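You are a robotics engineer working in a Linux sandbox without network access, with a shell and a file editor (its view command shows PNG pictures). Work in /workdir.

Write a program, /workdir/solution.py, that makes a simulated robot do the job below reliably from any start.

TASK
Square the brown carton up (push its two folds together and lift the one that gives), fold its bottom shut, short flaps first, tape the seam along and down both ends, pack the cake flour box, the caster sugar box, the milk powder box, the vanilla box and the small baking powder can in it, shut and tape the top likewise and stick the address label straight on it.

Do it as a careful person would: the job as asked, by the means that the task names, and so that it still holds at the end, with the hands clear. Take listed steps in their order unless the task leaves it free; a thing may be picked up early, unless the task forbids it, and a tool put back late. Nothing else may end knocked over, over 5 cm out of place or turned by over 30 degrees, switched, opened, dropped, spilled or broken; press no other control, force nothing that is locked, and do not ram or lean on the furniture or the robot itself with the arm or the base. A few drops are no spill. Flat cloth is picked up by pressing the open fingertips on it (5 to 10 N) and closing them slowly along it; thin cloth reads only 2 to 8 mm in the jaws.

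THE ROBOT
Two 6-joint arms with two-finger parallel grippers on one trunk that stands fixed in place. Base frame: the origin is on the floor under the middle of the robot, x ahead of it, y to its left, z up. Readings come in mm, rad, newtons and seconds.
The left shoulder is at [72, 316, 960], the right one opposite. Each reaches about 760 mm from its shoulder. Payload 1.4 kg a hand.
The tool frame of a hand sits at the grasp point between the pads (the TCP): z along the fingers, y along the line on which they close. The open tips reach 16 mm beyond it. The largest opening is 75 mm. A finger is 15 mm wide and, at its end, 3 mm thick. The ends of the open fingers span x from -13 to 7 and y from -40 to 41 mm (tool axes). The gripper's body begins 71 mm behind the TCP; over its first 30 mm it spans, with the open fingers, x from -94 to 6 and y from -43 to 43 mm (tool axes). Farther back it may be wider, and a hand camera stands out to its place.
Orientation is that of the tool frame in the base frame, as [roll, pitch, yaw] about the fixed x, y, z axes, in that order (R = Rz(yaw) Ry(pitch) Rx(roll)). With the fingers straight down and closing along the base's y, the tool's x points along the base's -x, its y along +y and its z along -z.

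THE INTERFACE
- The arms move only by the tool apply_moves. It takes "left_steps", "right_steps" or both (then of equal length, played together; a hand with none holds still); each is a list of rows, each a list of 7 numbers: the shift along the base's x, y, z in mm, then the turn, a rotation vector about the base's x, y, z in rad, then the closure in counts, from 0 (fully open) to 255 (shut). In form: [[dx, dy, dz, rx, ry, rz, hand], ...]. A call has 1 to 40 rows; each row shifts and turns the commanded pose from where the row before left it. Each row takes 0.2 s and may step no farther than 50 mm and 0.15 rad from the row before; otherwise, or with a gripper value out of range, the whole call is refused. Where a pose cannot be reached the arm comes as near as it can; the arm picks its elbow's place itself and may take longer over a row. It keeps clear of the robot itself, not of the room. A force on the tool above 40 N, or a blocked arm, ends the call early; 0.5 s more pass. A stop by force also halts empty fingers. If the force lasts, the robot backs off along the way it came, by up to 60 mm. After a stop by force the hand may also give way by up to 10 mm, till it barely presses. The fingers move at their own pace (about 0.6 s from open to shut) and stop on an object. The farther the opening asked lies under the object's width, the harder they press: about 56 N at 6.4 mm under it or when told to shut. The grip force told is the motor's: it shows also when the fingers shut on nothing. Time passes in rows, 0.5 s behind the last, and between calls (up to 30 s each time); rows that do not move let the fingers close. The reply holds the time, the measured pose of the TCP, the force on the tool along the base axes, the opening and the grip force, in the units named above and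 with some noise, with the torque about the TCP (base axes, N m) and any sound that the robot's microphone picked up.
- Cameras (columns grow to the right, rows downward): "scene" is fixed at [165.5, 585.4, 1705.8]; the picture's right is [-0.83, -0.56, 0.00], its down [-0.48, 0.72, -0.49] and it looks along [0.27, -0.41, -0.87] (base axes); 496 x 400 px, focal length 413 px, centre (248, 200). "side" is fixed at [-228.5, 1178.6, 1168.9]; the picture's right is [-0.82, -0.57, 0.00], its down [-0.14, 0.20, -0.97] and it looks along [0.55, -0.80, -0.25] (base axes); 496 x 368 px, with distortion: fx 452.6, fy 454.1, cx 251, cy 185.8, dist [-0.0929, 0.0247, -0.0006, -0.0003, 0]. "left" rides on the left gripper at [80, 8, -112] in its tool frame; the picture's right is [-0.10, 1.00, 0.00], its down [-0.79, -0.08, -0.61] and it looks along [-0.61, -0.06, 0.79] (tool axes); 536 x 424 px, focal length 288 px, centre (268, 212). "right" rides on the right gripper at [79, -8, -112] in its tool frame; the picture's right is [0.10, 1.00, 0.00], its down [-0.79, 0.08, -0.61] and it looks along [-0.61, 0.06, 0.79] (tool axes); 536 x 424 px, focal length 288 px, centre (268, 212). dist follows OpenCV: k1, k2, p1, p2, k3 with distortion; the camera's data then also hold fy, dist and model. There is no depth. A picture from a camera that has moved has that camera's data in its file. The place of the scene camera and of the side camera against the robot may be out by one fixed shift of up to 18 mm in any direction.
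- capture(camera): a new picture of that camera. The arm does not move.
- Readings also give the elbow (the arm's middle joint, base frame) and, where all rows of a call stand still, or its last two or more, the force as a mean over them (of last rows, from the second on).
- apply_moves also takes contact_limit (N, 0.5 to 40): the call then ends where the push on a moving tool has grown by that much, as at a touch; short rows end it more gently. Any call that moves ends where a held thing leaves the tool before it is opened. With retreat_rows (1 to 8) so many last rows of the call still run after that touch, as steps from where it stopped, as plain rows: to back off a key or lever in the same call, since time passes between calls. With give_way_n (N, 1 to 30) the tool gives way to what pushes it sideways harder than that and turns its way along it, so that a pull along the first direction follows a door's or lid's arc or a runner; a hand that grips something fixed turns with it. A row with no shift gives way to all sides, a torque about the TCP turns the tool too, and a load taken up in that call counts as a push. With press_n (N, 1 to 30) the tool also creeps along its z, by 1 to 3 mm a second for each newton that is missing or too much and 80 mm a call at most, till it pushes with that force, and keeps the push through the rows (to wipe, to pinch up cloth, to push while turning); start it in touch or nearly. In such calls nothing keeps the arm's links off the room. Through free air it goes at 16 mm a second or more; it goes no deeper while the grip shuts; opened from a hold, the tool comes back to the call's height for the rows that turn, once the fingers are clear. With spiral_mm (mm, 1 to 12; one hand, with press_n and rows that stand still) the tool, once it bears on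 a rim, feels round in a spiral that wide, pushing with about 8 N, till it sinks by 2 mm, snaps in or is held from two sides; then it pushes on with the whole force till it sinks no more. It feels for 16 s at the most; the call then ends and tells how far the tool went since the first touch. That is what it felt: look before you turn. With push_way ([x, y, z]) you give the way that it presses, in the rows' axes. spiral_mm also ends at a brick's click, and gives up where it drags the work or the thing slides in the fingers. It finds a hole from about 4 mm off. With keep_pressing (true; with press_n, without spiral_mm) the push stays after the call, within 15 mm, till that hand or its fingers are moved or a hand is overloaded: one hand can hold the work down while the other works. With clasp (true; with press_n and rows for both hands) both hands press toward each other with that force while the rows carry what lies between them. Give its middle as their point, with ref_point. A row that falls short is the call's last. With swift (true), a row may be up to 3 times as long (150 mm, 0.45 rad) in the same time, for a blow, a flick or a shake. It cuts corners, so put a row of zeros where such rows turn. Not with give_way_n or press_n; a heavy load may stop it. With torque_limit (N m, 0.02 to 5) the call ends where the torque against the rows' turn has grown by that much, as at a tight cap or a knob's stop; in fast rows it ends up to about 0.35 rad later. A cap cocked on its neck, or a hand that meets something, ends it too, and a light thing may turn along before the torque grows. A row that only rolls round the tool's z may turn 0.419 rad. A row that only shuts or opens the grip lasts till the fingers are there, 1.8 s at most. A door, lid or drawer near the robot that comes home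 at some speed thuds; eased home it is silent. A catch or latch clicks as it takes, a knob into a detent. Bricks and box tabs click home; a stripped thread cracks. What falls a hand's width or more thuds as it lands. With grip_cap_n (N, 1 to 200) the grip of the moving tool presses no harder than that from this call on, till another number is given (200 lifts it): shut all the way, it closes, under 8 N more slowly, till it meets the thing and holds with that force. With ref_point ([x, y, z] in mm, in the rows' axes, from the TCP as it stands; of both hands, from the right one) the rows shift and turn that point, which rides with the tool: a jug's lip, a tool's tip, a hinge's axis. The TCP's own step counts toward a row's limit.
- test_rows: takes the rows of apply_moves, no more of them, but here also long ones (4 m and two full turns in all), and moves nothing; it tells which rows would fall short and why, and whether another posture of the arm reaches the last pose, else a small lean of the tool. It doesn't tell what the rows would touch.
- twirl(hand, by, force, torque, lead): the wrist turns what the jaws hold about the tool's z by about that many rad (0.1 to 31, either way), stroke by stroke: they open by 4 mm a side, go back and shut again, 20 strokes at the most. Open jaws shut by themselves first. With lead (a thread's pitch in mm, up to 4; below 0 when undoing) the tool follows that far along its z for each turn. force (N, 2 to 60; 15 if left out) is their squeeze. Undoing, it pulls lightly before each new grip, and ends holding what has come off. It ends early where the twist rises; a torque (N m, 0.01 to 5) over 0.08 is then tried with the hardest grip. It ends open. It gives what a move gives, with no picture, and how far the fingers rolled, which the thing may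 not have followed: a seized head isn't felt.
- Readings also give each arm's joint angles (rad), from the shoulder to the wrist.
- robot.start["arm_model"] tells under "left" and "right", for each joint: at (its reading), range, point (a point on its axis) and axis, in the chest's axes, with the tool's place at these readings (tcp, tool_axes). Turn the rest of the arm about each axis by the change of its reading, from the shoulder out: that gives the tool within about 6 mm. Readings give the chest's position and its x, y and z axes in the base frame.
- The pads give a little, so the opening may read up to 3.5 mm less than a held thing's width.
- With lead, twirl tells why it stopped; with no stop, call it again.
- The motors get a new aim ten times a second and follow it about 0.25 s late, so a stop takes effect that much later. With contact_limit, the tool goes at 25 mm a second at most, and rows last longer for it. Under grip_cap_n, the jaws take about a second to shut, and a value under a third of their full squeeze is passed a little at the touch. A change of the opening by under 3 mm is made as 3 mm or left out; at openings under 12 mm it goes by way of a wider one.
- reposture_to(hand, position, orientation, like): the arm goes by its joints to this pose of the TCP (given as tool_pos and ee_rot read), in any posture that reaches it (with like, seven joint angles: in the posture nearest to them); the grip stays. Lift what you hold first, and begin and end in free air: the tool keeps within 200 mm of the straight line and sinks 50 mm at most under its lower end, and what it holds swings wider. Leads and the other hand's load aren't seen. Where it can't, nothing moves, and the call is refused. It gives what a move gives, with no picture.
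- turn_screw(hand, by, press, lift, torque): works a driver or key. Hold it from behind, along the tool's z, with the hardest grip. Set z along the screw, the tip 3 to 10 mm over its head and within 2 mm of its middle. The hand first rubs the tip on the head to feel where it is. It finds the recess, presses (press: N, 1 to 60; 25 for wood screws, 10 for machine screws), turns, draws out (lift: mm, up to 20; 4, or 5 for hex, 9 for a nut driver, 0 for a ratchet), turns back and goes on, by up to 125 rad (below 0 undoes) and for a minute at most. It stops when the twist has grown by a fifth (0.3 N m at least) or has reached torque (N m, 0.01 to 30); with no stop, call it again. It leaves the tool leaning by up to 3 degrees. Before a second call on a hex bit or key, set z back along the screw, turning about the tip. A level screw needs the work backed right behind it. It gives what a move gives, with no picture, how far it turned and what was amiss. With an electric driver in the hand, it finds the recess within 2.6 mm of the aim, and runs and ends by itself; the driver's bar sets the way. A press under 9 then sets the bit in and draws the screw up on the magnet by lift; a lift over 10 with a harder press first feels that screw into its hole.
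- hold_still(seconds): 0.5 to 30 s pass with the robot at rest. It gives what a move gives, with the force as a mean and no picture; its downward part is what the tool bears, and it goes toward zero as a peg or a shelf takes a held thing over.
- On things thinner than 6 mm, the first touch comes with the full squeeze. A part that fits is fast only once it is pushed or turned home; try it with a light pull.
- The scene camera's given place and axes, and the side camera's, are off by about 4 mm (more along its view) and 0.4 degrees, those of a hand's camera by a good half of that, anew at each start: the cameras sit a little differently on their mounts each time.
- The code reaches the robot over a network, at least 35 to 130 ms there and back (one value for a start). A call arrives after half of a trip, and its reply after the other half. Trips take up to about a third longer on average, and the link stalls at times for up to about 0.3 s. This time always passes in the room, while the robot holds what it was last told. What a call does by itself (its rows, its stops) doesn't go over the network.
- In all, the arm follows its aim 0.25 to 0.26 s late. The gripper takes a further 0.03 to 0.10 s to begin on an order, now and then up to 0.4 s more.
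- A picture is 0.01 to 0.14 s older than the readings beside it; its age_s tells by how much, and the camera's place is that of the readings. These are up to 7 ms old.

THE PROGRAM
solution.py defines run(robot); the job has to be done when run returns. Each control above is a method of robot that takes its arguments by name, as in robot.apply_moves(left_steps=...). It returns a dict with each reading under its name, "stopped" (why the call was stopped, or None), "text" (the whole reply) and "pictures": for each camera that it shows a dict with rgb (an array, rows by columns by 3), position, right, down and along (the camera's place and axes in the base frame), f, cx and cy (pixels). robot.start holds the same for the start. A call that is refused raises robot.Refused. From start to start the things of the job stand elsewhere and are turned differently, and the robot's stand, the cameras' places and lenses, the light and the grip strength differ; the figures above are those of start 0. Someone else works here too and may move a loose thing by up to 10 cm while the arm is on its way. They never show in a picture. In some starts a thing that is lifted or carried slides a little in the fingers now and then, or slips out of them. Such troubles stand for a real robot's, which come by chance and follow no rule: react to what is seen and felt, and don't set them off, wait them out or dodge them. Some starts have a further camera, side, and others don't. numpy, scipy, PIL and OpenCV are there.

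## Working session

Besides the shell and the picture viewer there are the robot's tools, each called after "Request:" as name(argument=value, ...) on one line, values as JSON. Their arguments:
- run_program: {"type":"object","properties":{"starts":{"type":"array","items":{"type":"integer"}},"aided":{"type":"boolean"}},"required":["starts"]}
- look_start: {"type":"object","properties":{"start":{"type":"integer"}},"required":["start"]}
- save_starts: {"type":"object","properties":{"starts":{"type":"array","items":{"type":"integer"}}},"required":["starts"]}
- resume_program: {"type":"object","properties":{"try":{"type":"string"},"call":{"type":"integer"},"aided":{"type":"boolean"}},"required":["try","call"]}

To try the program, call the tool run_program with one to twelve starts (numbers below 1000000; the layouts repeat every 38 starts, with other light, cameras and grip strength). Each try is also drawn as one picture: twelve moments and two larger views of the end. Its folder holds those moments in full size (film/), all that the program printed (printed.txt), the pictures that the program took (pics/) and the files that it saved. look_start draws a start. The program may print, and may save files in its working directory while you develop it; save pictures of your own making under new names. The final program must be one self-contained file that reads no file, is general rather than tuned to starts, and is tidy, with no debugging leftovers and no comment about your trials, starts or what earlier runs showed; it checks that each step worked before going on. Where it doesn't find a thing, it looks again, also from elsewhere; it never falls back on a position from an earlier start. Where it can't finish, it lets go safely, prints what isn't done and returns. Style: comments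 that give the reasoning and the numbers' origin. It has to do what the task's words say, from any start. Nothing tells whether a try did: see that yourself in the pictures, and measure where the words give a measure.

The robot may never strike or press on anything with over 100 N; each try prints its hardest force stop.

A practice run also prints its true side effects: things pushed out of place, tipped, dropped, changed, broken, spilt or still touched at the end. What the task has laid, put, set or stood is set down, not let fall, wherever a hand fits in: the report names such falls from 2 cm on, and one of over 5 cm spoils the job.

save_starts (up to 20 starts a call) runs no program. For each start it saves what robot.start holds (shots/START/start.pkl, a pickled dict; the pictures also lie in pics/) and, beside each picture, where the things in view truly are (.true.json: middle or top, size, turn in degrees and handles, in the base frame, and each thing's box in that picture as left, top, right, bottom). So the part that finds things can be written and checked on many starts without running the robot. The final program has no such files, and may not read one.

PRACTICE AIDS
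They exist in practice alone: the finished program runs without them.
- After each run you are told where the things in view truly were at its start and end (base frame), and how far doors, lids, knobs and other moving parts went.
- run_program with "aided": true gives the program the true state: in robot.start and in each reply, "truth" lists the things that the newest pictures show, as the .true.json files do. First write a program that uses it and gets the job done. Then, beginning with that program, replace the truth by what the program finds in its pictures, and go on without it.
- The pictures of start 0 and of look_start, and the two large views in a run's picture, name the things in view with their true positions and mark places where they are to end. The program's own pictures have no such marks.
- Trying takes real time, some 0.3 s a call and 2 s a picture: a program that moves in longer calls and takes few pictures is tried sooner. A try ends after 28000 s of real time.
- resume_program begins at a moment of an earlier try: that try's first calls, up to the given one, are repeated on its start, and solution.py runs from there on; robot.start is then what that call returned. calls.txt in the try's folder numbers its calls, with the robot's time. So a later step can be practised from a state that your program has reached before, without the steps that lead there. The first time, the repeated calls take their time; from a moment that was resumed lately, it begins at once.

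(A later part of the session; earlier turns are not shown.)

Request:
run_program(starts=[231,234,236,239,247,249,251,257,259,261], aided=true)

```text
start 231: the program ran to its end; ended at 1719 s after 846 calls; force stops 0; side effects: none; picture: runs/094_start231/film.png
truly, at the start (base frame, mm): brown carton middle [447.0, 52.0, 742.0], turned -87.0 degrees; cake flour box middle [408.0, 355.0, 764.0], turned 166.0 degrees; brown carton inside top [403.0, 50.0, 818.0], turned -87.0 degrees; caster sugar box middle [429.0, 438.0, 761.0], turned 166.0 degrees; milk powder box middle [492.0, 501.0, 759.0], turned 166.0 degrees; vanilla box middle [504.0, 568.0, 758.0], turned 166.0 degrees; small baking powder can middle [400.0, 559.0, 764.0], turned 166.0 degrees; address label middle [433.0, -430.0, 823.0], turned -87.0 degrees; label feeder middle [459.0, -429.0, 785.0], turned -87.0 degrees; tape board middle [514.0, -354.0, 744.0], turned -87.0 degrees; red tape gun middle [513.0, -278.0, 777.0], turned 3.0 degrees; brown carton right bottom flap middle [373.0, -137.0, 744.0], turned to -0.0 degrees (shut 90.0, open 0.0); brown carton back bottom flap middle [367.0, -102.0, 751.0], turned to 0.0 degrees (shut 90.0, open 0.0); brown carton right wall middle [458.0, -133.0, 744.0], turned to 2.0 degrees (shut 90.0, open 0.0); white goods tray middle [435.0, 462.0, 746.0], turned 166.0 degrees; brown carton back wall middle [456.0, -97.0, 751.0], turned to 178.0 degrees (shut 90.0, open 0.0)
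truly, at the end (base frame, mm): brown carton middle [502.0, 49.0, 792.0], turned -96.0 degrees; cake flour box middle [388.0, 16.0, 767.0], turned -95.0 degrees; brown carton inside top [426.0, 58.0, 748.0], turned -96.0 degrees; caster sugar box middle [455.0, 4.0, 765.0], turned -96.0 degrees; milk powder box middle [467.0, 92.0, 762.0], turned -95.0 degrees; vanilla box middle [393.0, 120.0, 761.0], turned -96.0 degrees; small baking powder can middle [387.0, 37.0, 807.0], turned -46.0 degrees; address label middle [463.0, 53.0, 845.0], turned -6.0 degrees; white goods tray middle [435.0, 462.0, 746.0], turned 166.0 degrees; label feeder middle [459.0, -429.0, 785.0], turned -87.0 degrees; red tape gun middle [502.0, -276.0, 777.0], turned 4.0 degrees; tape board middle [514.0, -354.0, 744.0], turned -87.0 degrees; brown carton right wall middle [413.0, -53.0, 792.0], turned to 89.8 degrees (shut 90.0, open 0.0); brown carton right top flap middle [418.0, -15.0, 839.0], turned to 89.9 degrees (shut 90.0, open 0.0); brown carton left wall middle [438.0, 169.0, 792.0], turned to 89.8 degrees (shut 90.0, open 0.0); brown carton left top flap middle [434.0, 131.0, 839.0], turned to 89.9 degrees (shut 90.0, open 0.0)
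truly, parts that move: brown carton right bottom flap turns from 90 (shut) to 0 (open) degrees: -0 at the start, -0 to 135.4 on the way, 89.7 at the end; brown carton back bottom flap turns from 90 (shut) to 0 (open) degrees: 0 at the start, -4.5 to 90.3 on the way, 90 at the end; brown carton right wall turns from 90 (shut) to 0 (open) degrees: 2 at the start, 2 to 135 on the way, 89.8 at the end; brown carton back wall turns from 90 (shut) to 0 (open) degrees: 178 at the start, 45 to 178 on the way, 90.2 at the end; brown carton left bottom flap turns from 90 (shut) to 0 (open) degrees: 0 at the start, 0 to 142.4 on the way, 89.7 at the end; brown carton left wall turns from 90 (shut) to 0 (open) degrees: 2 at the start, 2 to 135 on the way, 89.8 at the end; brown carton front bottom flap turns from 90 (shut) to 0 (open) degrees: 0 at the start, -1.5 to 90.3 on the way, 90 at the end; brown carton left top flap turns from 90 (shut) to 0 (open) degrees: 0 at the start, -63 to 126.1 on the way, 89.9 at the end

start 234: the program ran to its end; ended at 1712 s after 853 calls; force stops 0; side effects: none; picture: runs/094_start234/film.png
truly, at the start (base frame, mm): brown carton middle [398.0, 39.0, 742.0], turned -88.0 degrees; cake flour box middle [344.0, 297.0, 764.0], turned 90.0 degrees; brown carton inside top [354.0, 37.0, 818.0], turned -88.0 degrees; caster sugar box middle [429.0, 297.0, 761.0], turned 90.0 degrees; milk powder box middle [506.0, 252.0, 759.0], turned 90.0 degrees; vanilla box middle [574.0, 257.0, 758.0], turned 90.0 degrees; small baking powder can middle [539.0, 355.0, 764.0], turned 90.0 degrees; address label middle [384.0, -468.0, 823.0], turned -90.0 degrees; brown carton back bottom flap middle [316.0, -115.0, 751.0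], turned to 0.0 degrees (shut 90.0, open 0.0); brown carton right bottom flap middle [321.0, -150.0, 744.0], turned to -0.0 degrees (shut 90.0, open 0.0); brown carton front bottom flap middle [309.0, 35.0, 742.0], turned to 0.0 degrees (shut 90.0, open 0.0); brown carton back wall middle [404.0, -111.0, 751.0], turned to 178.0 degrees (shut 90.0, open 0.0); brown carton left bottom flap middle [312.0, 70.0, 748.0], turned to 0.0 degrees (shut 90.0, open 0.0); brown carton right wall middle [406.0, -146.0, 744.0], turned to 2.0 degrees (shut 90.0, open 0.0); brown carton left wall middle [397.0, 74.0, 748.0], turned to 2.0 degrees (shut 90.0, open 0.0); brown carton back top flap middle [493.0, -107.0, 751.0], turned to 0.0 degrees (shut 90.0, open 0.0)
truly, at the end (base frame, mm): brown carton middle [527.0, -20.0, 792.0], turned -99.0 degrees; cake flour box middle [413.0, -46.0, 768.0], turned -101.0 degrees; brown carton inside top [451.0, -8.0, 748.0], turned -99.0 degrees; caster sugar box middle [480.0, -61.0, 765.0], turned -101.0 degrees; milk powder box middle [492.0, 30.0, 762.0], turned -100.0 degrees; vanilla box middle [418.0, 59.0, 761.0], turned -101.0 degrees; small baking powder can middle [420.0, -17.0, 805.0], turned -87.0 degrees; address label middle [488.0, -12.0, 845.0], turned -9.0 degrees; label feeder middle [410.0, -469.0, 785.0], turned -90.0 degrees; red tape gun middle [473.0, -315.0, 777.0], turned 0.0 degrees; tape board middle [469.0, -397.0, 744.0], turned -90.0 degrees; white goods tray middle [454.0, 297.0, 746.0], turned 90.0 degrees; brown carton right wall middle [433.0, -119.0, 792.0], turned to 89.6 degrees (shut 90.0, open 0.0); brown carton right top flap middle [439.0, -81.0, 839.0], turned to 89.9 degrees (shut 90.0,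 open 0.0); brown carton back top flap middle [413.0, -2.0, 843.0], turned to 90.2 degrees (shut 90.0, open 0.0); brown carton right bottom flap middle [439.0, -81.0, 745.0], turned to 89.7 degrees (shut 90.0, open 0.0)
truly, parts that move: brown carton back bottom flap turns from 90 (shut) to 0 (open) degrees: 0 at the start, -10.5 to 90.3 on the way, 90 at the end; brown carton right bottom flap turns from 90 (shut) to 0 (open) degrees: -0 at the start, -0 to 144.8 on the way, 89.7 at the end; brown carton front bottom flap turns from 90 (shut) to 0 (open) degrees: 0 at the start, 0 to 90.3 on the way, 90 at the end; brown carton back wall turns from 90 (shut) to 0 (open) degrees: 178 at the start, 45 to 178 on the way, 90.4 at the end; brown carton left bottom flap turns from 90 (shut) to 0 (open) degrees: 0 at the start, 0 to 146.4 on the way, 89.7 at the end; brown carton right wall turns from 90 (shut) to 0 (open) degrees: 2 at the start, 2 to 135 on the way, 89.6 at the end; brown carton left wall turns from 90 (shut) to 0 (open) degrees: 2 at the start, 2 to 135 on the way, 89.6 at the end; brown carton back top flap turns from 90 (shut) to 0 (open) degrees: 0 at the start, -19.1 to 90.3 on the way, 90.2 at the end

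start 236: the program ran to its end; ended at 1651 s after 827 calls; force stops 0; side effects: none; picture: runs/094_start236/film.png
truly, at the start (base frame, mm): brown carton middle [513.0, 86.0, 742.0], turned -100.0 degrees; cake flour box middle [590.0, 369.0, 764.0], turned -89.0 degrees; brown carton inside top [469.0, 94.0, 818.0], turned -100.0 degrees; caster sugar box middle [505.0, 368.0, 761.0], turned -89.0 degrees; milk powder box middle [427.0, 412.0, 759.0], turned -89.0 degrees; vanilla box middle [359.0, 406.0, 758.0], turned -89.0 degrees; small baking powder can middle [396.0, 308.0, 764.0], turned -89.0 degrees; address label middle [406.0, -424.0, 823.0], turned -96.0 degrees; brown carton back bottom flap middle [401.0, -47.0, 751.0], turned to 0.0 degrees (shut 90.0, open 0.0); brown carton right bottom flap middle [399.0, -82.0, 744.0], turned to -0.0 degrees (shut 90.0, open 0.0); brown carton front bottom flap middle [425.0, 101.0, 742.0], turned to 0.0 degrees (shut 90.0, open 0.0); brown carton back wall middle [488.0, -62.0, 751.0], turned to 178.0 degrees (shut 90.0, open 0.0); brown carton right wall middle [482.0, -96.0, 744.0], turned to 2.0 degrees (shut 90.0, open 0.0); brown carton left bottom flap middle [435.0, 135.0, 748.0], turned to 0.0 degrees (shut 90.0, open 0.0); brown carton left wall middle [519.0, 121.0, 748.0], turned to 2.0 degrees (shut 90.0, open 0.0); brown carton back top flap middle [576.0, -76.0, 751.0], turned to 0.0 degrees (shut 90.0, open 0.0)
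truly, at the end (base frame, mm): brown carton middle [547.0, 15.0, 792.0], turned -97.0 degrees; cake flour box middle [433.0, -18.0, 767.0], turned 84.0 degrees; brown carton inside top [470.0, 24.0, 748.0], turned -97.0 degrees; caster sugar box middle [501.0, -27.0, 765.0], turned 83.0 degrees; milk powder box middle [514.0, 59.0, 762.0], turned 84.0 degrees; vanilla box middle [442.0, 89.0, 761.0], turned -97.0 degrees; small baking powder can middle [434.0, 5.0, 807.0], turned 112.0 degrees; address label middle [505.0, 19.0, 845.0], turned -6.0 degrees; label feeder middle [432.0, -427.0, 785.0], turned -96.0 degrees; white goods tray middle [480.0, 367.0, 746.0], turned -89.0 degrees; red tape gun middle [513.0, -285.0, 777.0], turned -6.0 degrees; tape board middle [498.0, -362.0, 744.0], turned -96.0 degrees; brown carton right wall middle [457.0, -87.0, 792.0], turned to 89.3 degrees (shut 90.0, open 0.0); brown carton right top flap middle [461.0, -49.0, 839.0], turned to 89.9 degrees (shut 90.0, open 0.0); brown carton back top flap middle [432.0, 27.0, 843.0], turned to 90.2 degrees (shut 90.0, open 0.0); brown carton right bottom flap middle [461.0, -49.0, 745.0], turned to 89.7 degrees (shut 90.0, open 0.0)
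truly, parts that move: brown carton back bottom flap turns from 90 (shut) to 0 (open) degrees: 0 at the start, -5.1 to 90.3 on the way, 90 at the end; brown carton right bottom flap turns from 90 (shut) to 0 (open) degrees: -0 at the start, -0 to 146.1 on the way, 89.7 at the end; brown carton front bottom flap turns from 90 (shut) to 0 (open) degrees: 0 at the start, -1.2 to 90.3 on the way, 90 at the end; brown carton back wall turns from 90 (shut) to 0 (open) degrees: 178 at the start, 45 to 178 on the way, 90.7 at the end; brown carton right wall turns from 90 (shut) to 0 (open) degrees: 2 at the start, 2 to 135 on the way, 89.3 at the end; brown carton left bottom flap turns from 90 (shut) to 0 (open) degrees: 0 at the start, 0 to 140.2 on the way, 89.7 at the end; brown carton left wall turns from 90 (shut) to 0 (open) degrees: 2 at the start, 2 to 135 on the way, 89.3 at the end; brown carton back top flap turns from 90 (shut) to 0 (open) degrees: 0 at the start, -15.9 to 90.3 on the way, 90.2 at the end

start 239: the program ran to its end; ended at 1658 s after 789 calls; force stops 0; side effects: none; picture: runs/094_start239/film.png
truly, at the start (base frame, mm): brown carton middle [413.0, 136.0, 742.0], turned -73.0 degrees; cake flour box middle [539.0, 420.0, 764.0], turned -89.0 degrees; brown carton inside top [371.0, 123.0, 818.0], turned -73.0 degrees; caster sugar box middle [454.0, 418.0, 761.0], turned -89.0 degrees; milk powder box middle [376.0, 461.0, 759.0], turned -89.0 degrees; vanilla box middle [308.0, 454.0, 758.0], turned -89.0 degrees; small baking powder can middle [346.0, 357.0, 764.0], turned -89.0 degrees; address label middle [355.0, -388.0, 823.0], turned -91.0 degrees; brown carton back bottom flap middle [372.0, -33.0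, 751.0], turned to 0.0 degrees (shut 90.0, open 0.0); brown carton front bottom flap middle [328.0, 111.0, 742.0], turned to 0.0 degrees (shut 90.0, open 0.0); brown carton left bottom flap middle [322.0, 145.0, 748.0], turned to 0.0 degrees (shut 90.0, open 0.0); white goods tray middle [429.0, 417.0, 746.0], turned -89.0 degrees; brown carton right bottom flap middle [386.0, -65.0, 744.0], turned to -0.0 degrees (shut 90.0, open 0.0); brown carton back wall middle [457.0, -7.0, 751.0], turned to 178.0 degrees (shut 90.0, open 0.0); brown carton left wall middle [403.0, 170.0, 748.0], turned to 2.0 degrees (shut 90.0, open 0.0); brown carton back top flap middle [542.0, 19.0, 751.0], turned to 0.0 degrees (shut 90.0, open 0.0)
truly, at the end (base frame, mm): brown carton middle [508.0, 41.0, 792.0], turned -99.0 degrees; cake flour box middle [390.0, 16.0, 767.0], turned 80.0 degrees; brown carton inside top [432.0, 53.0, 748.0], turned -99.0 degrees; caster sugar box middle [458.0, -1.0, 765.0], turned 80.0 degrees; milk powder box middle [472.0, 94.0, 762.0], turned -101.0 degrees; vanilla box middle [403.0, 118.0, 761.0], turned -101.0 degrees; small baking powder can middle [395.0, 46.0, 805.0], turned 94.0 degrees; address label middle [471.0, 50.0, 845.0], turned -8.0 degrees; label feeder middle [381.0, -388.0, 785.0], turned -91.0 degrees; white goods tray middle [429.0, 417.0, 746.0], turned -89.0 degrees; red tape gun middle [450.0, -240.0, 777.0], turned -1.0 degrees; tape board middle [441.0, -317.0, 744.0], turned -91.0 degrees; brown carton right wall middle [415.0, -58.0, 792.0], turned to 89.8 degrees (shut 90.0, open 0.0); brown carton right top flap middle [421.0, -20.0, 839.0], turned to 90.0 degrees (shut 90.0, open 0.0); brown carton left wall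 middle [448.0, 163.0, 792.0], turned to 89.8 degrees (shut 90.0, open 0.0); brown carton left top flap middle [443.0, 125.0, 839.0], turned to 90.0 degrees (shut 90.0, open 0.0)
truly, parts that move: brown carton back bottom flap turns from 90 (shut) to 0 (open) degrees: 0 at the start, -4.2 to 90.3 on the way, 90 at the end; brown carton front bottom flap turns from 90 (shut) to 0 (open) degrees: 0 at the start, -0.8 to 90.3 on the way, 90 at the end; brown carton left bottom flap turns from 90 (shut) to 0 (open) degrees: 0 at the start, 0 to 143.1 on the way, 89.7 at the end; brown carton right bottom flap turns from 90 (shut) to 0 (open) degrees: -0 at the start, -0 to 147.6 on the way, 89.7 at the end; brown carton back wall turns from 90 (shut) to 0 (open) degrees: 178 at the start, 45 to 178 on the way, 90.2 at the end; brown carton left wall turns from 90 (shut) to 0 (open) degrees: 2 at the start, 2 to 135 on the way, 89.8 at the end; brown carton back top flap turns from 90 (shut) to 0 (open) degrees: 0 at the start, -18.7 to 90.3 on the way, 90.3 at the end; brown carton left top flap turns from 90 (shut) to 0 (open) degrees: 0 at the start, -61.7 to 127 on the way, 90 at the end

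start 247: the program ran to its end; ended at 1760 s after 883 calls; force stops 0; side effects: none; picture: runs/094_start247/film.png
truly, at the start (base frame, mm): brown carton middle [452.0, 77.0, 742.0], turned -101.0 degrees; cake flour box middle [587.0, 371.0, 764.0], turned -88.0 degrees; brown carton inside top [408.0, 85.0, 818.0], turned -101.0 degrees; caster sugar box middle [502.0, 368.0, 761.0], turned -88.0 degrees; milk powder box middle [424.0, 411.0, 759.0], turned -88.0 degrees; vanilla box middle [356.0, 404.0, 758.0], turned -88.0 degrees; small baking powder can middle [393.0, 307.0, 764.0], turned -88.0 degrees; address label middle [458.0, -467.0, 823.0], turned -75.0 degrees; label feeder middle [484.0, -460.0, 785.0], turned -75.0 degrees; red tape gun middle [507.0, -302.0, 777.0], turned 15.0 degrees; tape board middle [522.0, -375.0, 744.0], turned -75.0 degrees; brown carton right bottom flap middle [334.0, -89.0, 744.0], turned to -0.0 degrees (shut 90.0, open 0.0); brown carton right wall middle [418.0, -105.0, 744.0], turned to 2.0 degrees (shut 90.0, open 0.0); brown carton back bottom flap middle [337.0, -54.0, 751.0], turned to 0.0 degrees (shut 90.0, open 0.0); brown carton back wall middle [424.0, -71.0, 751.0], turned to 178.0 degrees (shut 90.0, open 0.0); white goods tray middle [477.0, 367.0, 746.0], turned -88.0 degrees
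truly, at the end (base frame, mm): brown carton middle [549.0, 3.0, 792.0], turned -98.0 degrees; cake flour box middle [433.0, -25.0, 768.0], turned 83.0 degrees; brown carton inside top [474.0, 14.0, 748.0], turned -98.0 degrees; caster sugar box middle [501.0, -38.0, 765.0], turned 81.0 degrees; milk powder box middle [514.0, 60.0, 762.0], turned -99.0 degrees; vanilla box middle [443.0, 81.0, 761.0], turned -99.0 degrees; small baking powder can middle [437.0, 7.0, 805.0], turned 90.0 degrees; address label middle [511.0, 9.0, 845.0], turned -7.0 degrees; label feeder middle [483.0, -460.0, 785.0], turned -75.0 degrees; red tape gun middle [502.0, -297.0, 777.0], turned 14.0 degrees; white goods tray middle [477.0, 367.0, 746.0], turned -88.0 degrees; tape board middle [522.0, -375.0, 744.0], turned -75.0 degrees; brown carton right wall middle [457.0, -98.0, 792.0], turned to 89.1 degrees (shut 90.0, open 0.0); brown carton right top flap middle [462.0, -60.0, 839.0], turned to 90.0 degrees (shut 90.0, open 0.0); brown carton right bottom flap middle [462.0, -60.0, 745.0], turned to 89.7 degrees (shut 90.0, open 0.0); brown carton back top flap middle [435.0, 18.0, 843.0], turned to 90.3 degrees (shut 90.0, open 0.0)
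truly, parts that move: brown carton right bottom flap turns from 90 (shut) to 0 (open) degrees: -0 at the start, -0 to 147.8 on the way, 89.7 at the end; brown carton right wall turns from 90 (shut) to 0 (open) degrees: 2 at the start, 2 to 135 on the way, 89.1 at the end; brown carton back bottom flap turns from 90 (shut) to 0 (open) degrees: 0 at the start, -16.3 to 90.3 on the way, 90 at the end; brown carton back wall turns from 90 (shut) to 0 (open) degrees: 178 at the start, 45 to 178 on the way, 90.9 at the end; brown carton left bottom flap turns from 90 (shut) to 0 (open) degrees: 0 at the start, 0 to 140.5 on the way, 89.7 at the end; brown carton left wall turns from 90 (shut) to 0 (open) degrees: 2 at the start, 2 to 135 on the way, 89.1 at the end; brown carton front bottom flap turns from 90 (shut) to 0 (open) degrees: 0 at the start, -1 to 90.3 on the way, 90 at the end; brown carton back top flap turns from 90 (shut) to 0 (open) degrees: 0 at the start, -18.5 to 90.3 on the way, 90.3 at the end

start 249: the program ran to its end; ended at 1887 s after 917 calls; force stops 0; side effects: none; picture: runs/094_start249/film.png
truly, at the start (base frame, mm): brown carton middle [507.0, 59.0, 742.0], turned -90.0 degrees; cake flour box middle [460.0, 320.0, 764.0], turned 172.0 degrees; brown carton inside top [463.0, 59.0, 818.0], turned -90.0 degrees; caster sugar box middle [472.0, 404.0, 761.0], turned 172.0 degrees; milk powder box middle [527.0, 475.0, 759.0], turned 172.0 degrees; vanilla box middle [531.0, 543.0, 758.0], turned 172.0 degrees; small baking powder can middle [429.0, 521.0, 764.0], turned 172.0 degrees; address label middle [469.0, -452.0, 823.0], turned -91.0 degrees; label feeder middle [495.0, -453.0, 785.0], turned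 -91.0 degrees; tape board middle [556.0, -382.0, 744.0], turned -91.0 degrees; red tape gun middle [560.0, -307.0, 777.0], turned -1.0 degrees; brown carton right bottom flap middle [421.0, -126.0, 744.0], turned to -0.0 degrees (shut 90.0, open 0.0); brown carton back bottom flap middle [417.0, -90.0, 751.0], turned to 0.0 degrees (shut 90.0, open 0.0); white goods tray middle [475.0, 429.0, 746.0], turned 172.0 degrees; brown carton back wall middle [506.0, -91.0, 751.0], turned to 178.0 degrees (shut 90.0, open 0.0)
truly, at the end (base frame, mm): brown carton middle [540.0, 19.0, 792.0], turned -97.0 degrees; cake flour box middle [422.0, -15.0, 767.0], turned -98.0 degrees; brown carton inside top [464.0, 29.0, 748.0], turned -97.0 degrees; caster sugar box middle [491.0, -24.0, 765.0], turned -98.0 degrees; milk powder box middle [502.0, 66.0, 762.0], turned -100.0 degrees; vanilla box middle [428.0, 97.0, 761.0], turned -98.0 degrees; small baking powder can middle [431.0, 14.0, 807.0], turned -47.0 degrees; address label middle [499.0, 23.0, 845.0], turned -7.0 degrees; label feeder middle [495.0, -453.0, 785.0], turned -91.0 degrees; white goods tray middle [475.0, 429.0, 746.0], turned 172.0 degrees; red tape gun middle [557.0, -297.0, 777.0], turned 0.0 degrees; tape board middle [556.0, -382.0, 744.0], turned -91.0 degrees; brown carton right wall middle [449.0, -82.0, 792.0], turned to 89.9 degrees (shut 90.0, open 0.0); brown carton right top flap middle [454.0, -44.0, 839.0], turned to 89.9 degrees (shut 90.0, open 0.0); brown carton right bottom flap middle [454.0, -44.0, 745.0], turned to 89.7 degrees (shut 90.0, open 0.0); brown carton back top flap middle [425.0, 34.0, 843.0], turned to 90.2 degrees (shut 90.0, open 0.0)
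truly, parts that move: brown carton right bottom flap turns from 90 (shut) to 0 (open) degrees: -0 at the start, -0 to 144.3 on the way, 89.7 at the end; brown carton back bottom flap turns from 90 (shut) to 0 (open) degrees: 0 at the start, -3.4 to 90.3 on the way, 90 at the end; brown carton back wall turns from 90 (shut) to 0 (open) degrees: 178 at the start, 45 to 178 on the way, 90.1 at the end; brown carton left bottom flap turns from 90 (shut) to 0 (open) degrees: 0 at the start, 0 to 140.6 on the way, 89.7 at the end; brown carton right wall turns from 90 (shut) to 0 (open) degrees: 2 at the start, 2 to 135 on the way, 89.9 at the end; brown carton front bottom flap turns from 90 (shut) to 0 (open) degrees: 0 at the start, -0.8 to 90.3 on the way, 90 at the end; brown carton left wall turns from 90 (shut) to 0 (open) degrees: 2 at the start, 2 to 135 on the way, 89.9 at the end; brown carton back top flap turns from 90 (shut) to 0 (open) degrees: 0 at the start, -19.9 to 90.3 on the way, 90.2 at the end

start 251: the program ran to its end; ended at 1903 s after 904 calls; force stops 0; side effects: none; picture: runs/094_start251/film.png
truly, at the start (base frame, mm): brown carton middle [450.0, 188.0, 742.0], turned -90.0 degrees; cake flour box middle [605.0, 475.0, 764.0], turned -90.0 degrees; brown carton inside top [406.0, 188.0, 818.0], turned -90.0 degrees; caster sugar box middle [520.0, 475.0, 761.0], turned -90.0 degrees; milk powder box middle [443.0, 520.0, 759.0], turned -90.0 degrees; vanilla box middle [375.0, 515.0, 758.0], turned -90.0 degrees; small baking powder can middle [410.0, 417.0, 764.0], turned -90.0 degrees; address label middle [437.0, -339.0, 823.0], turned -87.0 degrees; brown carton back bottom flap middle [362.0, 38.0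, 751.0], turned to 0.0 degrees (shut 90.0, open 0.0); brown carton right bottom flap middle [366.0, 2.0, 744.0], turned to -0.0 degrees (shut 90.0, open 0.0); brown carton back wall middle [451.0, 38.0, 751.0], turned to 178.0 degrees (shut 90.0, open 0.0); brown carton right wall middle [451.0, 3.0, 744.0], turned to 2.0 degrees (shut 90.0, open 0.0); brown carton left bottom flap middle [365.0, 223.0, 748.0], turned to 0.0 degrees (shut 90.0, open 0.0); white goods tray middle [495.0, 475.0, 746.0], turned -90.0 degrees; brown carton front bottom flap middle [361.0, 187.0, 742.0], turned to 0.0 degrees (shut 90.0, open 0.0); brown carton left wall middle [450.0, 223.0, 748.0], turned to 2.0 degrees (shut 90.0, open 0.0)
truly, at the end (base frame, mm): brown carton middle [539.0, 77.0, 792.0], turned -95.0 degrees; cake flour box middle [427.0, 43.0, 767.0], turned 86.0 degrees; brown carton inside top [463.0, 84.0, 748.0], turned -95.0 degrees; caster sugar box middle [494.0, 34.0, 765.0], turned 83.0 degrees; milk powder box middle [502.0, 120.0, 762.0], turned -95.0 degrees; vanilla box middle [429.0, 136.0, 761.0], turned -94.0 degrees; small baking powder can middle [426.0, 61.0, 807.0], turned 72.0 degrees; address label middle [500.0, 75.0, 845.0], turned -5.0 degrees; label feeder middle [463.0, -338.0, 785.0], turned -87.0 degrees; white goods tray middle [495.0, 475.0, 746.0], turned -90.0 degrees; red tape gun middle [525.0, -185.0, 777.0], turned 3.0 degrees; tape board middle [519.0, -263.0, 744.0], turned -87.0 degrees; brown carton right wall middle [452.0, -28.0, 792.0], turned to 89.3 degrees (shut 90.0, open 0.0); brown carton right top flap middle [456.0, 10.0, 839.0], turned to 89.9 degrees (shut 90.0, open 0.0); brown carton left wall middle [472.0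, 195.0, 792.0], turned to 89.3 degrees (shut 90.0, open 0.0); brown carton left top flap middle [470.0, 157.0, 839.0], turned to 89.9 degrees (shut 90.0, open 0.0)
truly, parts that move: brown carton back bottom flap turns from 90 (shut) to 0 (open) degrees: 0 at the start, -16.5 to 90.4 on the way, 90 at the end; brown carton right bottom flap turns from 90 (shut) to 0 (open) degrees: -0 at the start, -0 to 149.9 on the way, 89.7 at the end; brown carton back wall turns from 90 (shut) to 0 (open) degrees: 178 at the start, 45 to 178 on the way, 90.7 at the end; brown carton right wall turns from 90 (shut) to 0 (open) degrees: 2 at the start, 2 to 135 on the way, 89.3 at the end; brown carton left bottom flap turns from 90 (shut) to 0 (open) degrees: 0 at the start, 0 to 144 on the way, 89.7 at the end; brown carton front bottom flap turns from 90 (shut) to 0 (open) degrees: 0 at the start, -2.2 to 90.3 on the way, 90 at the end; brown carton left wall turns from 90 (shut) to 0 (open) degrees: 2 at the start, 2 to 135 on the way, 89.3 at the end; brown carton left top flap turns from 90 (shut) to 0 (open) degrees: 0 at the start, -66.1 to 127.9 on the way, 89.9 at the end

start 257: the program ran to its end; ended at 1806 s after 884 calls; force stops 0; side effects: none; picture: runs/094_start257/film.png
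truly, at the start (base frame, mm): brown carton middle [398.0, 133.0, 742.0], turned -93.0 degrees; cake flour box middle [532.0, 420.0, 764.0], turned -80.0 degrees; brown carton inside top [353.0, 136.0, 818.0], turned -93.0 degrees; caster sugar box middle [449.0, 404.0, 761.0], turned -80.0 degrees; milk powder box middle [365.0, 435.0, 759.0], turned -80.0 degrees; vanilla box middle [299.0, 418.0, 758.0], turned -80.0 degrees; small baking powder can middle [351.0, 328.0, 764.0], turned -80.0 degrees; address label middle [345.0, -355.0, 823.0], turned -97.0 degrees; label feeder middle [371.0, -358.0, 785.0], turned -97.0 degrees; tape board middle [439.0, -295.0, 744.0], turned -97.0 degrees; red tape gun middle [452.0, -220.0, 777.0], turned -7.0 degrees; white goods tray middle [424.0, 400.0, 746.0], turned -80.0 degrees; brown carton right bottom flap middle [302.0, -46.0, 744.0], turned to -0.0 degrees (shut 90.0, open 0.0); brown carton right wall middle [387.0, -52.0, 744.0], turned to 2.0 degrees (shut 90.0, open 0.0); brown carton right top flap middle [472.0, -56.0, 744.0], turned to -0.0 degrees (shut 90.0, open 0.0); brown carton back bottom flap middle [300.0, -11.0, 751.0], turned to 0.0 degrees (shut 90.0, open 0.0)
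truly, at the end (base frame, mm): brown carton middle [521.0, 37.0, 792.0], turned -101.0 degrees; cake flour box middle [399.0, 18.0, 767.0], turned 79.0 degrees; brown carton inside top [445.0, 52.0, 748.0], turned -101.0 degrees; caster sugar box middle [467.0, -5.0, 765.0], turned 79.0 degrees; milk powder box middle [485.0, 85.0, 762.0], turned 78.0 degrees; vanilla box middle [418.0, 119.0, 761.0], turned -101.0 degrees; small baking powder can middle [409.0, 45.0, 805.0], turned 101.0 degrees; address label middle [486.0, 43.0, 845.0], turned -11.0 degrees; label feeder middle [371.0, -358.0, 785.0], turned -97.0 degrees; white goods tray middle [424.0, 400.0, 746.0], turned -80.0 degrees; tape board middle [439.0, -295.0, 744.0], turned -97.0 degrees; red tape gun middle [453.0, -219.0, 777.0], turned -8.0 degrees; brown carton right wall middle [423.0, -59.0, 792.0], turned to 89.3 degrees (shut 90.0, open 0.0); brown carton right top flap middle [431.0, -21.0, 839.0], turned to 90.0 degrees (shut 90.0, open 0.0); brown carton left wall middle [467.0, 161.0, 792.0], turned to 89.3 degrees (shut 90.0, open 0.0); brown carton left top flap middle [460.0, 123.0, 839.0], turned to 90.0 degrees (shut 90.0, open 0.0)
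truly, parts that move: brown carton right bottom flap turns from 90 (shut) to 0 (open) degrees: -0 at the start, -0 to 143.4 on the way, 89.7 at the end; brown carton right wall turns from 90 (shut) to 0 (open) degrees: 2 at the start, 2 to 135 on the way, 89.3 at the end; brown carton right top flap turns from 90 (shut) to 0 (open) degrees: -0 at the start, -65 to 125.7 on the way, 90 at the end; brown carton back bottom flap turns from 90 (shut) to 0 (open) degrees: 0 at the start, -16 to 90.3 on the way, 90 at the end; brown carton left bottom flap turns from 90 (shut) to 0 (open) degrees: 0 at the start, 0 to 142.8 on the way, 89.7 at the end; brown carton front bottom flap turns from 90 (shut) to 0 (open) degrees: 0 at the start, -2.2 to 90.3 on the way, 90 at the end; brown carton left wall turns from 90 (shut) to 0 (open) degrees: 2 at the start, 2 to 135 on the way, 89.3 at the end; brown carton left top flap turns from 90 (shut) to 0 (open) degrees: 0 at the start, -60.2 to 128.2 on the way, 90 at the end

start 259: the program ran to its end; ended at 1807 s after 877 calls; force stops 0; side effects: none; picture: runs/094_start259/film.png
truly, at the start (base frame, mm): brown carton middle [379.0, 17.0, 742.0], turned -71.0 degrees; cake flour box middle [505.0, 325.0, 764.0], turned -90.0 degrees; brown carton inside top [336.0, 2.0, 818.0], turned -71.0 degrees; caster sugar box middle [420.0, 325.0, 761.0], turned -90.0 degrees; milk powder box middle [343.0, 370.0, 759.0], turned -90.0 degrees; vanilla box middle [275.0, 365.0, 758.0], turned -90.0 degrees; small baking powder can middle [310.0, 267.0, 764.0], turned -90.0 degrees; address label middle [358.0, -488.0, 823.0], turned -84.0 degrees; label feeder middle [383.0, -486.0, 785.0], turned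 -84.0 degrees; white goods tray middle [395.0, 325.0, 746.0], turned -90.0 degrees; red tape gun middle [431.0, -333.0, 777.0], turned 6.0 degrees; tape board middle [435.0, -408.0, 744.0], turned -84.0 degrees; brown carton right bottom flap middle [358.0, -186.0, 744.0], turned to -0.0 degrees (shut 90.0, open 0.0); brown carton left wall middle [367.0, 50.0, 748.0], turned to 2.0 degrees (shut 90.0, open 0.0); brown carton left top flap middle [448.0, 77.0, 748.0], turned to 0.0 degrees (shut 90.0, open 0.0); brown carton back bottom flap middle [343.0, -154.0, 751.0], turned to 0.0 degrees (shut 90.0, open 0.0)
truly, at the end (base frame, mm): brown carton middle [471.0, -56.0, 792.0], turned -94.0 degrees; cake flour box middle [357.0, -93.0, 768.0], turned 85.0 degrees; brown carton inside top [394.0, -51.0, 748.0], turned -94.0 degrees; caster sugar box middle [426.0, -100.0, 765.0], turned 85.0 degrees; milk powder box middle [426.0, -10.0, 762.0], turned 85.0 degrees; vanilla box middle [355.0, 13.0, 761.0], turned -93.0 degrees; small baking powder can middle [360.0, -63.0, 805.0], turned 113.0 degrees; address label middle [432.0, -58.0, 845.0], turned -4.0 degrees; label feeder middle [383.0, -486.0, 785.0], turned -84.0 degrees; red tape gun middle [429.0, -331.0, 777.0], turned 6.0 degrees; white goods tray middle [395.0, 325.0, 746.0], turned -90.0 degrees; brown carton right top flap middle [389.0, -125.0, 839.0], turned to 89.9 degrees (shut 90.0, open 0.0); brown carton right wall middle [387.0, -163.0, 792.0], turned to 89.8 degrees (shut 90.0, open 0.0); tape board middle [435.0, -408.0, 744.0], turned -84.0 degrees; brown carton back top flap middle [355.0, -49.0, 843.0], turned to 90.2 degrees (shut 90.0, open 0.0); checked tea towel middle [607.0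, 525.0, 762.0], its own corners [[524.0, 596.0, 745.0], [524.0, 464.0, 745.0], [679.0, 456.0, 780.0], [649.0, 596.0, 746.0]], 21% lying open
truly, parts that move: brown carton right bottom flap turns from 90 (shut) to 0 (open) degrees: -0 at the start, -0 to 147.6 on the way, 89.7 at the end; brown carton left wall turns from 90 (shut) to 0 (open) degrees: 2 at the start, 2 to 135 on the way, 89.8 at the end; brown carton left top flap turns from 90 (shut) to 0 (open) degrees: 0 at the start, -59.8 to 129.4 on the way, 89.9 at the end; brown carton back bottom flap turns from 90 (shut) to 0 (open) degrees: 0 at the start, -10.3 to 90.3 on the way, 90 at the end; brown carton back wall turns from 90 (shut) to 0 (open) degrees: 178 at the start, 45 to 178 on the way, 90.2 at the end; brown carton right wall turns from 90 (shut) to 0 (open) degrees: 2 at the start, 2 to 135 on the way, 89.8 at the end; brown carton right top flap turns from 90 (shut) to 0 (open) degrees: -0 at the start, -63 to 98.5 on the way, 89.9 at the end; brown carton left bottom flap turns from 90 (shut) to 0 (open) degrees: 0 at the start, 0 to 142.2 on the way, 89.7 at the end

start 261: the program ran to its end; ended at 1819 s after 883 calls; force stops 0; side effects: none; picture: runs/094_start261/film.png
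truly, at the start (base frame, mm): cake flour box middle [364.0, 406.0, 764.0], turned 176.0 degrees; brown carton inside top [367.0, 223.0, 818.0], turned -104.0 degrees; caster sugar box middle [370.0, 491.0, 761.0], turned 176.0 degrees; milk powder box middle [421.0, 565.0, 759.0], turned 176.0 degrees; vanilla box middle [420.0, 633.0, 758.0], turned 176.0 degrees; small baking powder can middle [320.0, 605.0, 764.0], turned 176.0 degrees; address label middle [380.0, -373.0, 823.0], turned -80.0 degrees; brown carton right bottom flap middle [284.0, 53.0, 744.0], turned to -0.0 degrees (shut 90.0, open 0.0); brown carton back bottom flap middle [288.0, 88.0, 751.0], turned to 0.0 degrees (shut 90.0, open 0.0); brown carton right wall middle [366.0, 32.0, 744.0], turned to 2.0 degrees (shut 90.0, open 0.0); brown carton back wall middle [375.0, 67.0, 751.0], turned to 178.0 degrees (shut 90.0, open 0.0); brown carton right top flap middle [449.0, 12.0, 744.0], turned to -0.0 degrees (shut 90.0, open 0.0); brown carton back top flap middle [461.0, 45.0, 751.0], turned to 0.0 degrees (shut 90.0, open 0.0); brown carton front bottom flap middle [324.0, 233.0, 742.0], turned to 0.0 degrees (shut 90.0, open 0.0); white goods tray middle [372.0, 516.0, 746.0], turned 176.0 degrees; brown carton left bottom flap middle [337.0, 267.0, 748.0], turned to 0.0 degrees (shut 90.0, open 0.0)
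truly, at the end (base frame, mm): brown carton middle [498.0, 74.0, 792.0], turned -94.0 degrees; cake flour box middle [384.0, 36.0, 768.0], turned -93.0 degrees; brown carton inside top [422.0, 79.0, 748.0], turned -94.0 degrees; caster sugar box middle [453.0, 35.0, 765.0], turned -95.0 degrees; milk powder box middle [462.0, 123.0, 762.0], turned -94.0 degrees; vanilla box middle [386.0, 144.0, 761.0], turned -94.0 degrees; small baking powder can middle [389.0, 68.0, 805.0], turned -39.0 degrees; address label middle [462.0, 77.0, 845.0], turned -4.0 degrees; white goods tray middle [372.0, 516.0, 746.0], turned 176.0 degrees; label feeder middle [406.0, -369.0, 785.0], turned -80.0 degrees; red tape gun middle [441.0, -214.0, 777.0], turned 10.0 degrees; tape board middle [451.0, -287.0, 744.0], turned -80.0 degrees; brown carton right wall middle [414.0, -33.0, 792.0], turned to 89.1 degrees (shut 90.0, open 0.0); brown carton right top flap middle [416.0, 5.0, 839.0], turned to 89.9 degrees (shut 90.0, open 0.0); brown carton left wall middle [429.0, 190.0, 792.0], turned to 89.1 degrees (shut 90.0, open 0.0); brown carton left top flap middle [427.0, 152.0, 839.0], turned to 89.9 degrees (shut 90.0, open 0.0)
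truly, parts that move: brown carton right bottom flap turns from 90 (shut) to 0 (open) degrees: -0 at the start, -0 to 147.8 on the way, 89.7 at the end; brown carton back bottom flap turns from 90 (shut) to 0 (open) degrees: 0 at the start, -18.5 to 90.3 on the way, 90 at the end; brown carton right wall turns from 90 (shut) to 0 (open) degrees: 2 at the start, 2 to 135 on the way, 89.1 at the end; brown carton back wall turns from 90 (shut) to 0 (open) degrees: 178 at the start, 45 to 178 on the way, 90.9 at the end; brown carton right top flap turns from 90 (shut) to 0 (open) degrees: -0 at the start, -59.9 to 124.3 on the way, 89.9 at the end; brown carton back top flap turns from 90 (shut) to 0 (open) degrees: 0 at the start, -16.8 to 90.3 on the way, 90.2 at the end; brown carton front bottom flap turns from 90 (shut) to 0 (open) degrees: 0 at the start, -0.3 to 90.3 on the way, 90 at the end; brown carton left bottom flap turns from 90 (shut) to 0 (open) degrees: 0 at the start, 0 to 143.2 on the way, 89.7 at the end
```

```bash
cd /workdir && for s in 231 234 236 239 247 249 251 257 259 261; do echo "== $s"; grep -E -B1 "While|FAILED" runs/094_start$s/log.txt | grep -v '^--$' | sed 's/While trying to //' | cut -c1-125;  grep -E "BAD|refused|inside| low |^   hold" runs/094_start$s/log.txt | cut -c1-140; grep -h "flatten:" runs/094_start$s/moves.txt | grep -E "F\[.* (1|2)[0-9]\]" | cut -c1-80; done
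```

```text
== 231
   c 157 crease:17 [44. 53.] d(4,1,-2) r(-1,0,-0.1) sk-0 -7,-6,1,-5 the carton is not where it was
fold a long flap: the carton is not where it was.
#529 bend_short_flap:17 carton (430,59,794) az106 sk90 -3,-29,-10,-9 m0.56/2v 2s d(3,0,1) r(0,0,0.1) sk0 -2,-2,0,-1
bend a short flap: the flap did not keep its crease.
   hold 336 m0.40 [-0.3 -1.5 19.3]
   hold 648 m0.41 [-5.1 -0.2  8.5]
   hold 664 m0.39 [ 2.2 -1.4 22.7]
213 flatten:19  l[404  87 918] e[-1  1 -1] r[ 0  1 -1] F[ 2  0 15] w0.0
619 flatten:19  l[420 111 847] e[2 1 2] r[-1  0  0] F[ 2  0 16] w0.0
== 234
   ! 208 take_gun:6 stopped in row 8 (right hand): the held thing left the tool; the commanded pose is now the measured one
tape the seam: stopped in row 8 (right hand): the held thing left the tool; the commanded pose is now the measured one.
   c 779 act:3 [30. 28. 34.] d(-2,2,-3) r(1,-1,0.2) sk0 0,0,-0,-0 the carton is not where it was
lay the label on: the carton is not where it was.
   hold 322 m0.38 [-1.6  0.7  8.5]
   hold 329 m0.40 [-4.8  0.5  8.9]
   hold 344 m0.38 [4.9 0.3 9.2]
#561 fold_short_flaps:14 carton (404,2,789) az113 sk92 44,77,-9,-15 m0.58/2v 1s d(-1,3,-4) r(1,1,0.1) sk-1 -14,0,1,-7 BAD
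#573 act:7 carton (448,-0,788) az112 sk92 43,77,-8,-14 m0.57/2v 2s d(-0,2,-4) r(0,1,-0.3) sk-0 -15,0,1,-6 BAD
#624 flatten:26 carton (446,-1,788) az113 sk90 86,86,42,47 m0.58/2v 2s d(-2,1,-4) r(0,1,-0.1) sk-0 -1,-1,-10,0 BAD
   hold 663 m0.38 [0.4 0.1 9.1]
   hold 719 m0.38 [-1.6  0.7  8.1]
   hold 727 m0.39 [-2.9  0.2 23.9]
   hold 744 m0.38 [-1.1 -0.1 25.3]
188 flatten:19  l[402  55 918] e[1 3 1] r[ 0  1 -1] F[ 2  0 13] w0.0
618 flatten:19  l[429  54 844] e[4 3 1] r[1 0 0] F[ 2  2 16] w0.0
== 236
   hold 250 m0.39 [ 0.8 -1.5 12. ]
   hold 331 m0.36 [ 5.5 -1.3  9.9]
#551 fold_short_flaps:14 carton (432,43,790) az114 sk91 45,77,-7,-8 m0.55/2v 1s d(1,0,-2) r(0,-1,-0.4) sk-0 -13,1,2,-3 BAD
#667 check_strip:2 carton (480,20,790) az119 sk90 88,88,39,90 m0.57/2v 1s d(-1,1,-2) r(0,1,0.3) sk-1 -2,-2,-51,-0 BAD
206 flatten:19  l[414  92 917] e[ 0  5 -1] r[ 1  1 -1] F[ 3  0 15] w0.0
608 flatten:19  l[454  72 843] e[ 0  4 -1] r[0 1 0] F[ 2  0 17] w0.0
== 239
#577 flatten:26 carton (436,68,790) az108 sk90 86,87,40,48 m0.57/2v 2s d(2,2,-3) r(0,1,0.2) sk-0 -1,0,-12,1 BAD
   hold 616 m0.34 [-2.6 -1.  30. ]
#629 check_strip:2 carton (437,66,790) az108 sk90 88,88,26,88 m0.52/2v 2s d(3,1,-2) r(-1,1,-0.2) sk0 -2,-2,-64,-3 BAD
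   hold 681 m0.37 [ 1.1  0.6 10.6]
   hold 697 m0.36 [-0.5 -1.4 11. ]
183 flatten:19  l[405  92 919] e[-3  0  1] r[ 0  2 -1] F[ 3 -1 14] w0.0
571 flatten:19  l[423 121 845] e[3 3 1] r[0 0 0] F[ 2  1 14] w0.0
== 247
#533 bend_short_flap:17 carton (463,33,790) az123 sk92 -8,-28,-8,-12 m0.51/2v 2s d(-0,0,-2) r(-0,0,-0.3) sk0 -3,-2,1,-5
bend a short flap: the flap did not keep its crease.
#554 bend_short_flap:17 carton (455,48,791) az122 sk91 1,-28,-8,-8 m0.54/2v 2s d(1,1,-2) r(0,1,0.1) sk-0 -2,-2,1,-0
bend a short flap: the flap did not keep its crease.
   c 620 crease:17 [38. 42. 44.] d(1,1,-5) r(-0,0,-0.6) sk0 -13,-10,1,-8 the carton is not where it was
fold a long flap: the carton is not where it was.
   hold 219 m0.37 [-1.1  0.8  9.9]
   hold 227 m0.40 [ 0.2  0.5 17.5]
   hold 243 m0.39 [ 3.  -1.4 16.6]
   hold 697 m0.37 [-2.2  0.4  9.8]
   hold 705 m0.41 [-5.4  0.1 24.9]
   hold 723 m0.39 [-2.3 -0.3 24.5]
198 flatten:19  l[431  90 919] e[-2  5  0] r[ 1  1 -1] F[ 3 -1 14] w0.0
676 flatten:19  l[468  77 843] e[3 5 1] r[ 1  0 -1] F[ 3  0 14] w0.0
== 249
   c 157 crease:17 [45. 45. 52.] d(4,-0,-0) r(0,1,0.5) sk-0 1,0,2,-2 the carton is not where it was
fold a long flap: the carton is not where it was.
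   c 586 crease:17 [38. 48.] d(6,0,-2) r(-0,-0,-0.7) sk0 -4,-5,2,-4 the carton is not where it was
fold a long flap: the carton is not where it was.
   c 639 act:3 [24. 28.] d(4,5,-3) r(-1,-0,-0.7) sk-1 -0,2,6,? the carton is not where it was
press the long flaps down: the carton is not where it was.
   c 877 press_label:3 [39. 40. 50.] d(3,1,0) r(0,0,0.1) sk-0 0,0,-0,-0 the carton is not where it was
press the label down: the carton is not where it was.
   hold 295 m0.38 [-2.8 -1.7 11.5]
   hold 311 m0.37 [-0.4 -2.5 12.4]
   hold 718 m0.35 [-3.  -2.6 14.3]
#732 check_strip:2 carton (478,21,790) az109 sk90 88,88,25,95 m0.47/2v 1s d(3,2,-3) r(0,0,-0.1) sk-0 -2,-2,-65,4 BAD
188 flatten:19  l[453  74 919] e[1 2 0] r[ 0  1 -1] F[ 4 -1 13] w0.0
668 flatten:19  l[468  71 849] e[7 0 4] r[-1  0  0] F[ 4  0 13] w0.0
== 251
   c 182 crease:17 [38. 46.] d(3,-0,-1) r(1,0,1.1) sk-0 1,-0,4,-5 the carton is not where it was
fold a long flap: the carton is not where it was.
   c 588 crease:17 [39. 47.] d(4,-1,0) r(-0,0,0.2) sk-0 -7,-6,1,-4 the carton is not where it was
fold a long flap: the carton is not where it was.
   c 864 press_label:3 [20. 28.] d(1,1,2) r(1,1,0.5) sk-2 0,0,-0,-0 the carton is not where it was
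press the label down: the carton is not where it was.
   hold 258 m0.42 [-3.5 -0.3 12.1]
   hold 274 m0.39 [-2.6 -3.2 11.1]
   hold 336 m0.27 [0. 0. 0.]
   hold 673 m0.41 [-4.5 -0.2  8.3]
   hold 689 m0.32 [-4.5 -0.2  8.3]
   hold 766 m0.40 [-1.3  0.   8.1]
230 flatten:19  l[423  97 918] e[-2  1 -2] r[ 1  2 -1] F[ 3 -1 14] w0.0
644 flatten:19  l[428 119 846] e[-2  3  0] r[ 1  1 -1] F[ 2  1 14] w0.0
== 257
   c 589 crease:17 [40. 44.] d(3,-0,-3) r(-0,0,-0.3) sk-0 -8,-7,2,-9 the carton is not where it was
fold a long flap: the carton is not where it was.
   c 727 act:3 [32. 38.] d(1,-1,-1) r(0,0,0.1) sk0 0,0,-0,-0 the carton is not where it was
turn the carton round: the carton is not where it was.
#568 fold_short_flaps:14 carton (419,65,790) az117 sk90 76,77,-11,-19 m0.61/2v 1s d(2,0,-2) r(-0,0,0.1) sk-0 0,-0,0,-9 BAD
#580 act:7 carton (452,24,790) az108 sk90 76,76,-10,-19 m0.61/2v 2s d(3,-0,-3) r(-0,0,-0.4) sk-0 0,-1,2,-9 BAD
#651 flatten:26 carton (459,25,790) az107 sk91 87,87,39,47 m0.61/2v 2s d(0,0,-2) r(-0,1,-0.1) sk0 0,-1,-14,1 BAD
#704 check_strip:2 carton (459,25,790) az107 sk91 88,88,26,91 m0.58/2v 1s d(2,0,-2) r(-0,0,-0.0) sk-0 -2,-2,-65,0 BAD
226 flatten:19  l[413  93 917] e[-3  3 -1] r[1 2 0] F[ 3  0 14] w0.0
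645 flatten:19  l[447  79 843] e[ 2  1 -2] r[ 0  1 -1] F[ 4  0 13] w0.0
== 259
#520 bend_short_flap:17 carton (385,-10,793) az113 sk93 -8,-26,-9,-6 m0.45/2v 2s d(2,3,1) r(0,1,0.6) sk1 -2,-1,1,-0
bend a short flap: the flap did not keep its crease.
#541 bend_short_flap:17 carton (381,-1,792) az111 sk92 -1,-24,-11,-7 m0.54/2v 2s d(3,2,-0) r(1,1,0.6) sk-0 -3,1,-0,-1
bend a short flap: the flap did not keep its crease.
   c 607 crease:17 [38. 47.] d(3,1,-2) r(0,-0,-0.1) sk-0 -5,-5,2,-5 the carton is not where it was
fold a long flap: the carton is not where it was.
#586 fold_short_flaps:14 carton (381,1,790) az110 sk92 47,78,-9,-12 m0.54/2v 1s d(3,2,-3) r(0,-0,0.0) sk-0 -11,0,2,-6 BAD
203 flatten:19  l[407  30 918] e[-1  1  0] r[ 1  1 -1] F[ 2 -1 14] w0.0
663 flatten:19  l[394 -26 844] e[4 5 0] r[ 1  1 -1] F[ 3  1 15] w0.0
== 261
#522 bend_short_flap:17 carton (402,89,794) az126 sk91 -4,-26,-8,-8 m0.57/2v 2s d(-1,3,1) r(1,1,0.8) sk-0 -2,-0,1,-2
bend a short flap: the flap did not keep its crease.
   c 843 press_label:3 [15.] d(-1,5,-2) r(-1,-1,-0.5) sk-1 0,0,-0,-0 the carton is not where it was
press the label down: the carton is not where it was.
#261 check_strip:2 carton (403,89,866) az123 sk87 92,88,23,89 m0.57/2v 2s d(-1,4,-1) r(1,1,0.7) sk-1 2,-2,-67,-1 BAD
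202 flatten:19  l[376 141 919] e[-2  5  0] r[1 2 0] F[ 2  2 14] w0.0
648 flatten:19  l[414 127 845] e[1 4 0] r[ 1  1 -1] F[ 4  1 15] w0.0
```

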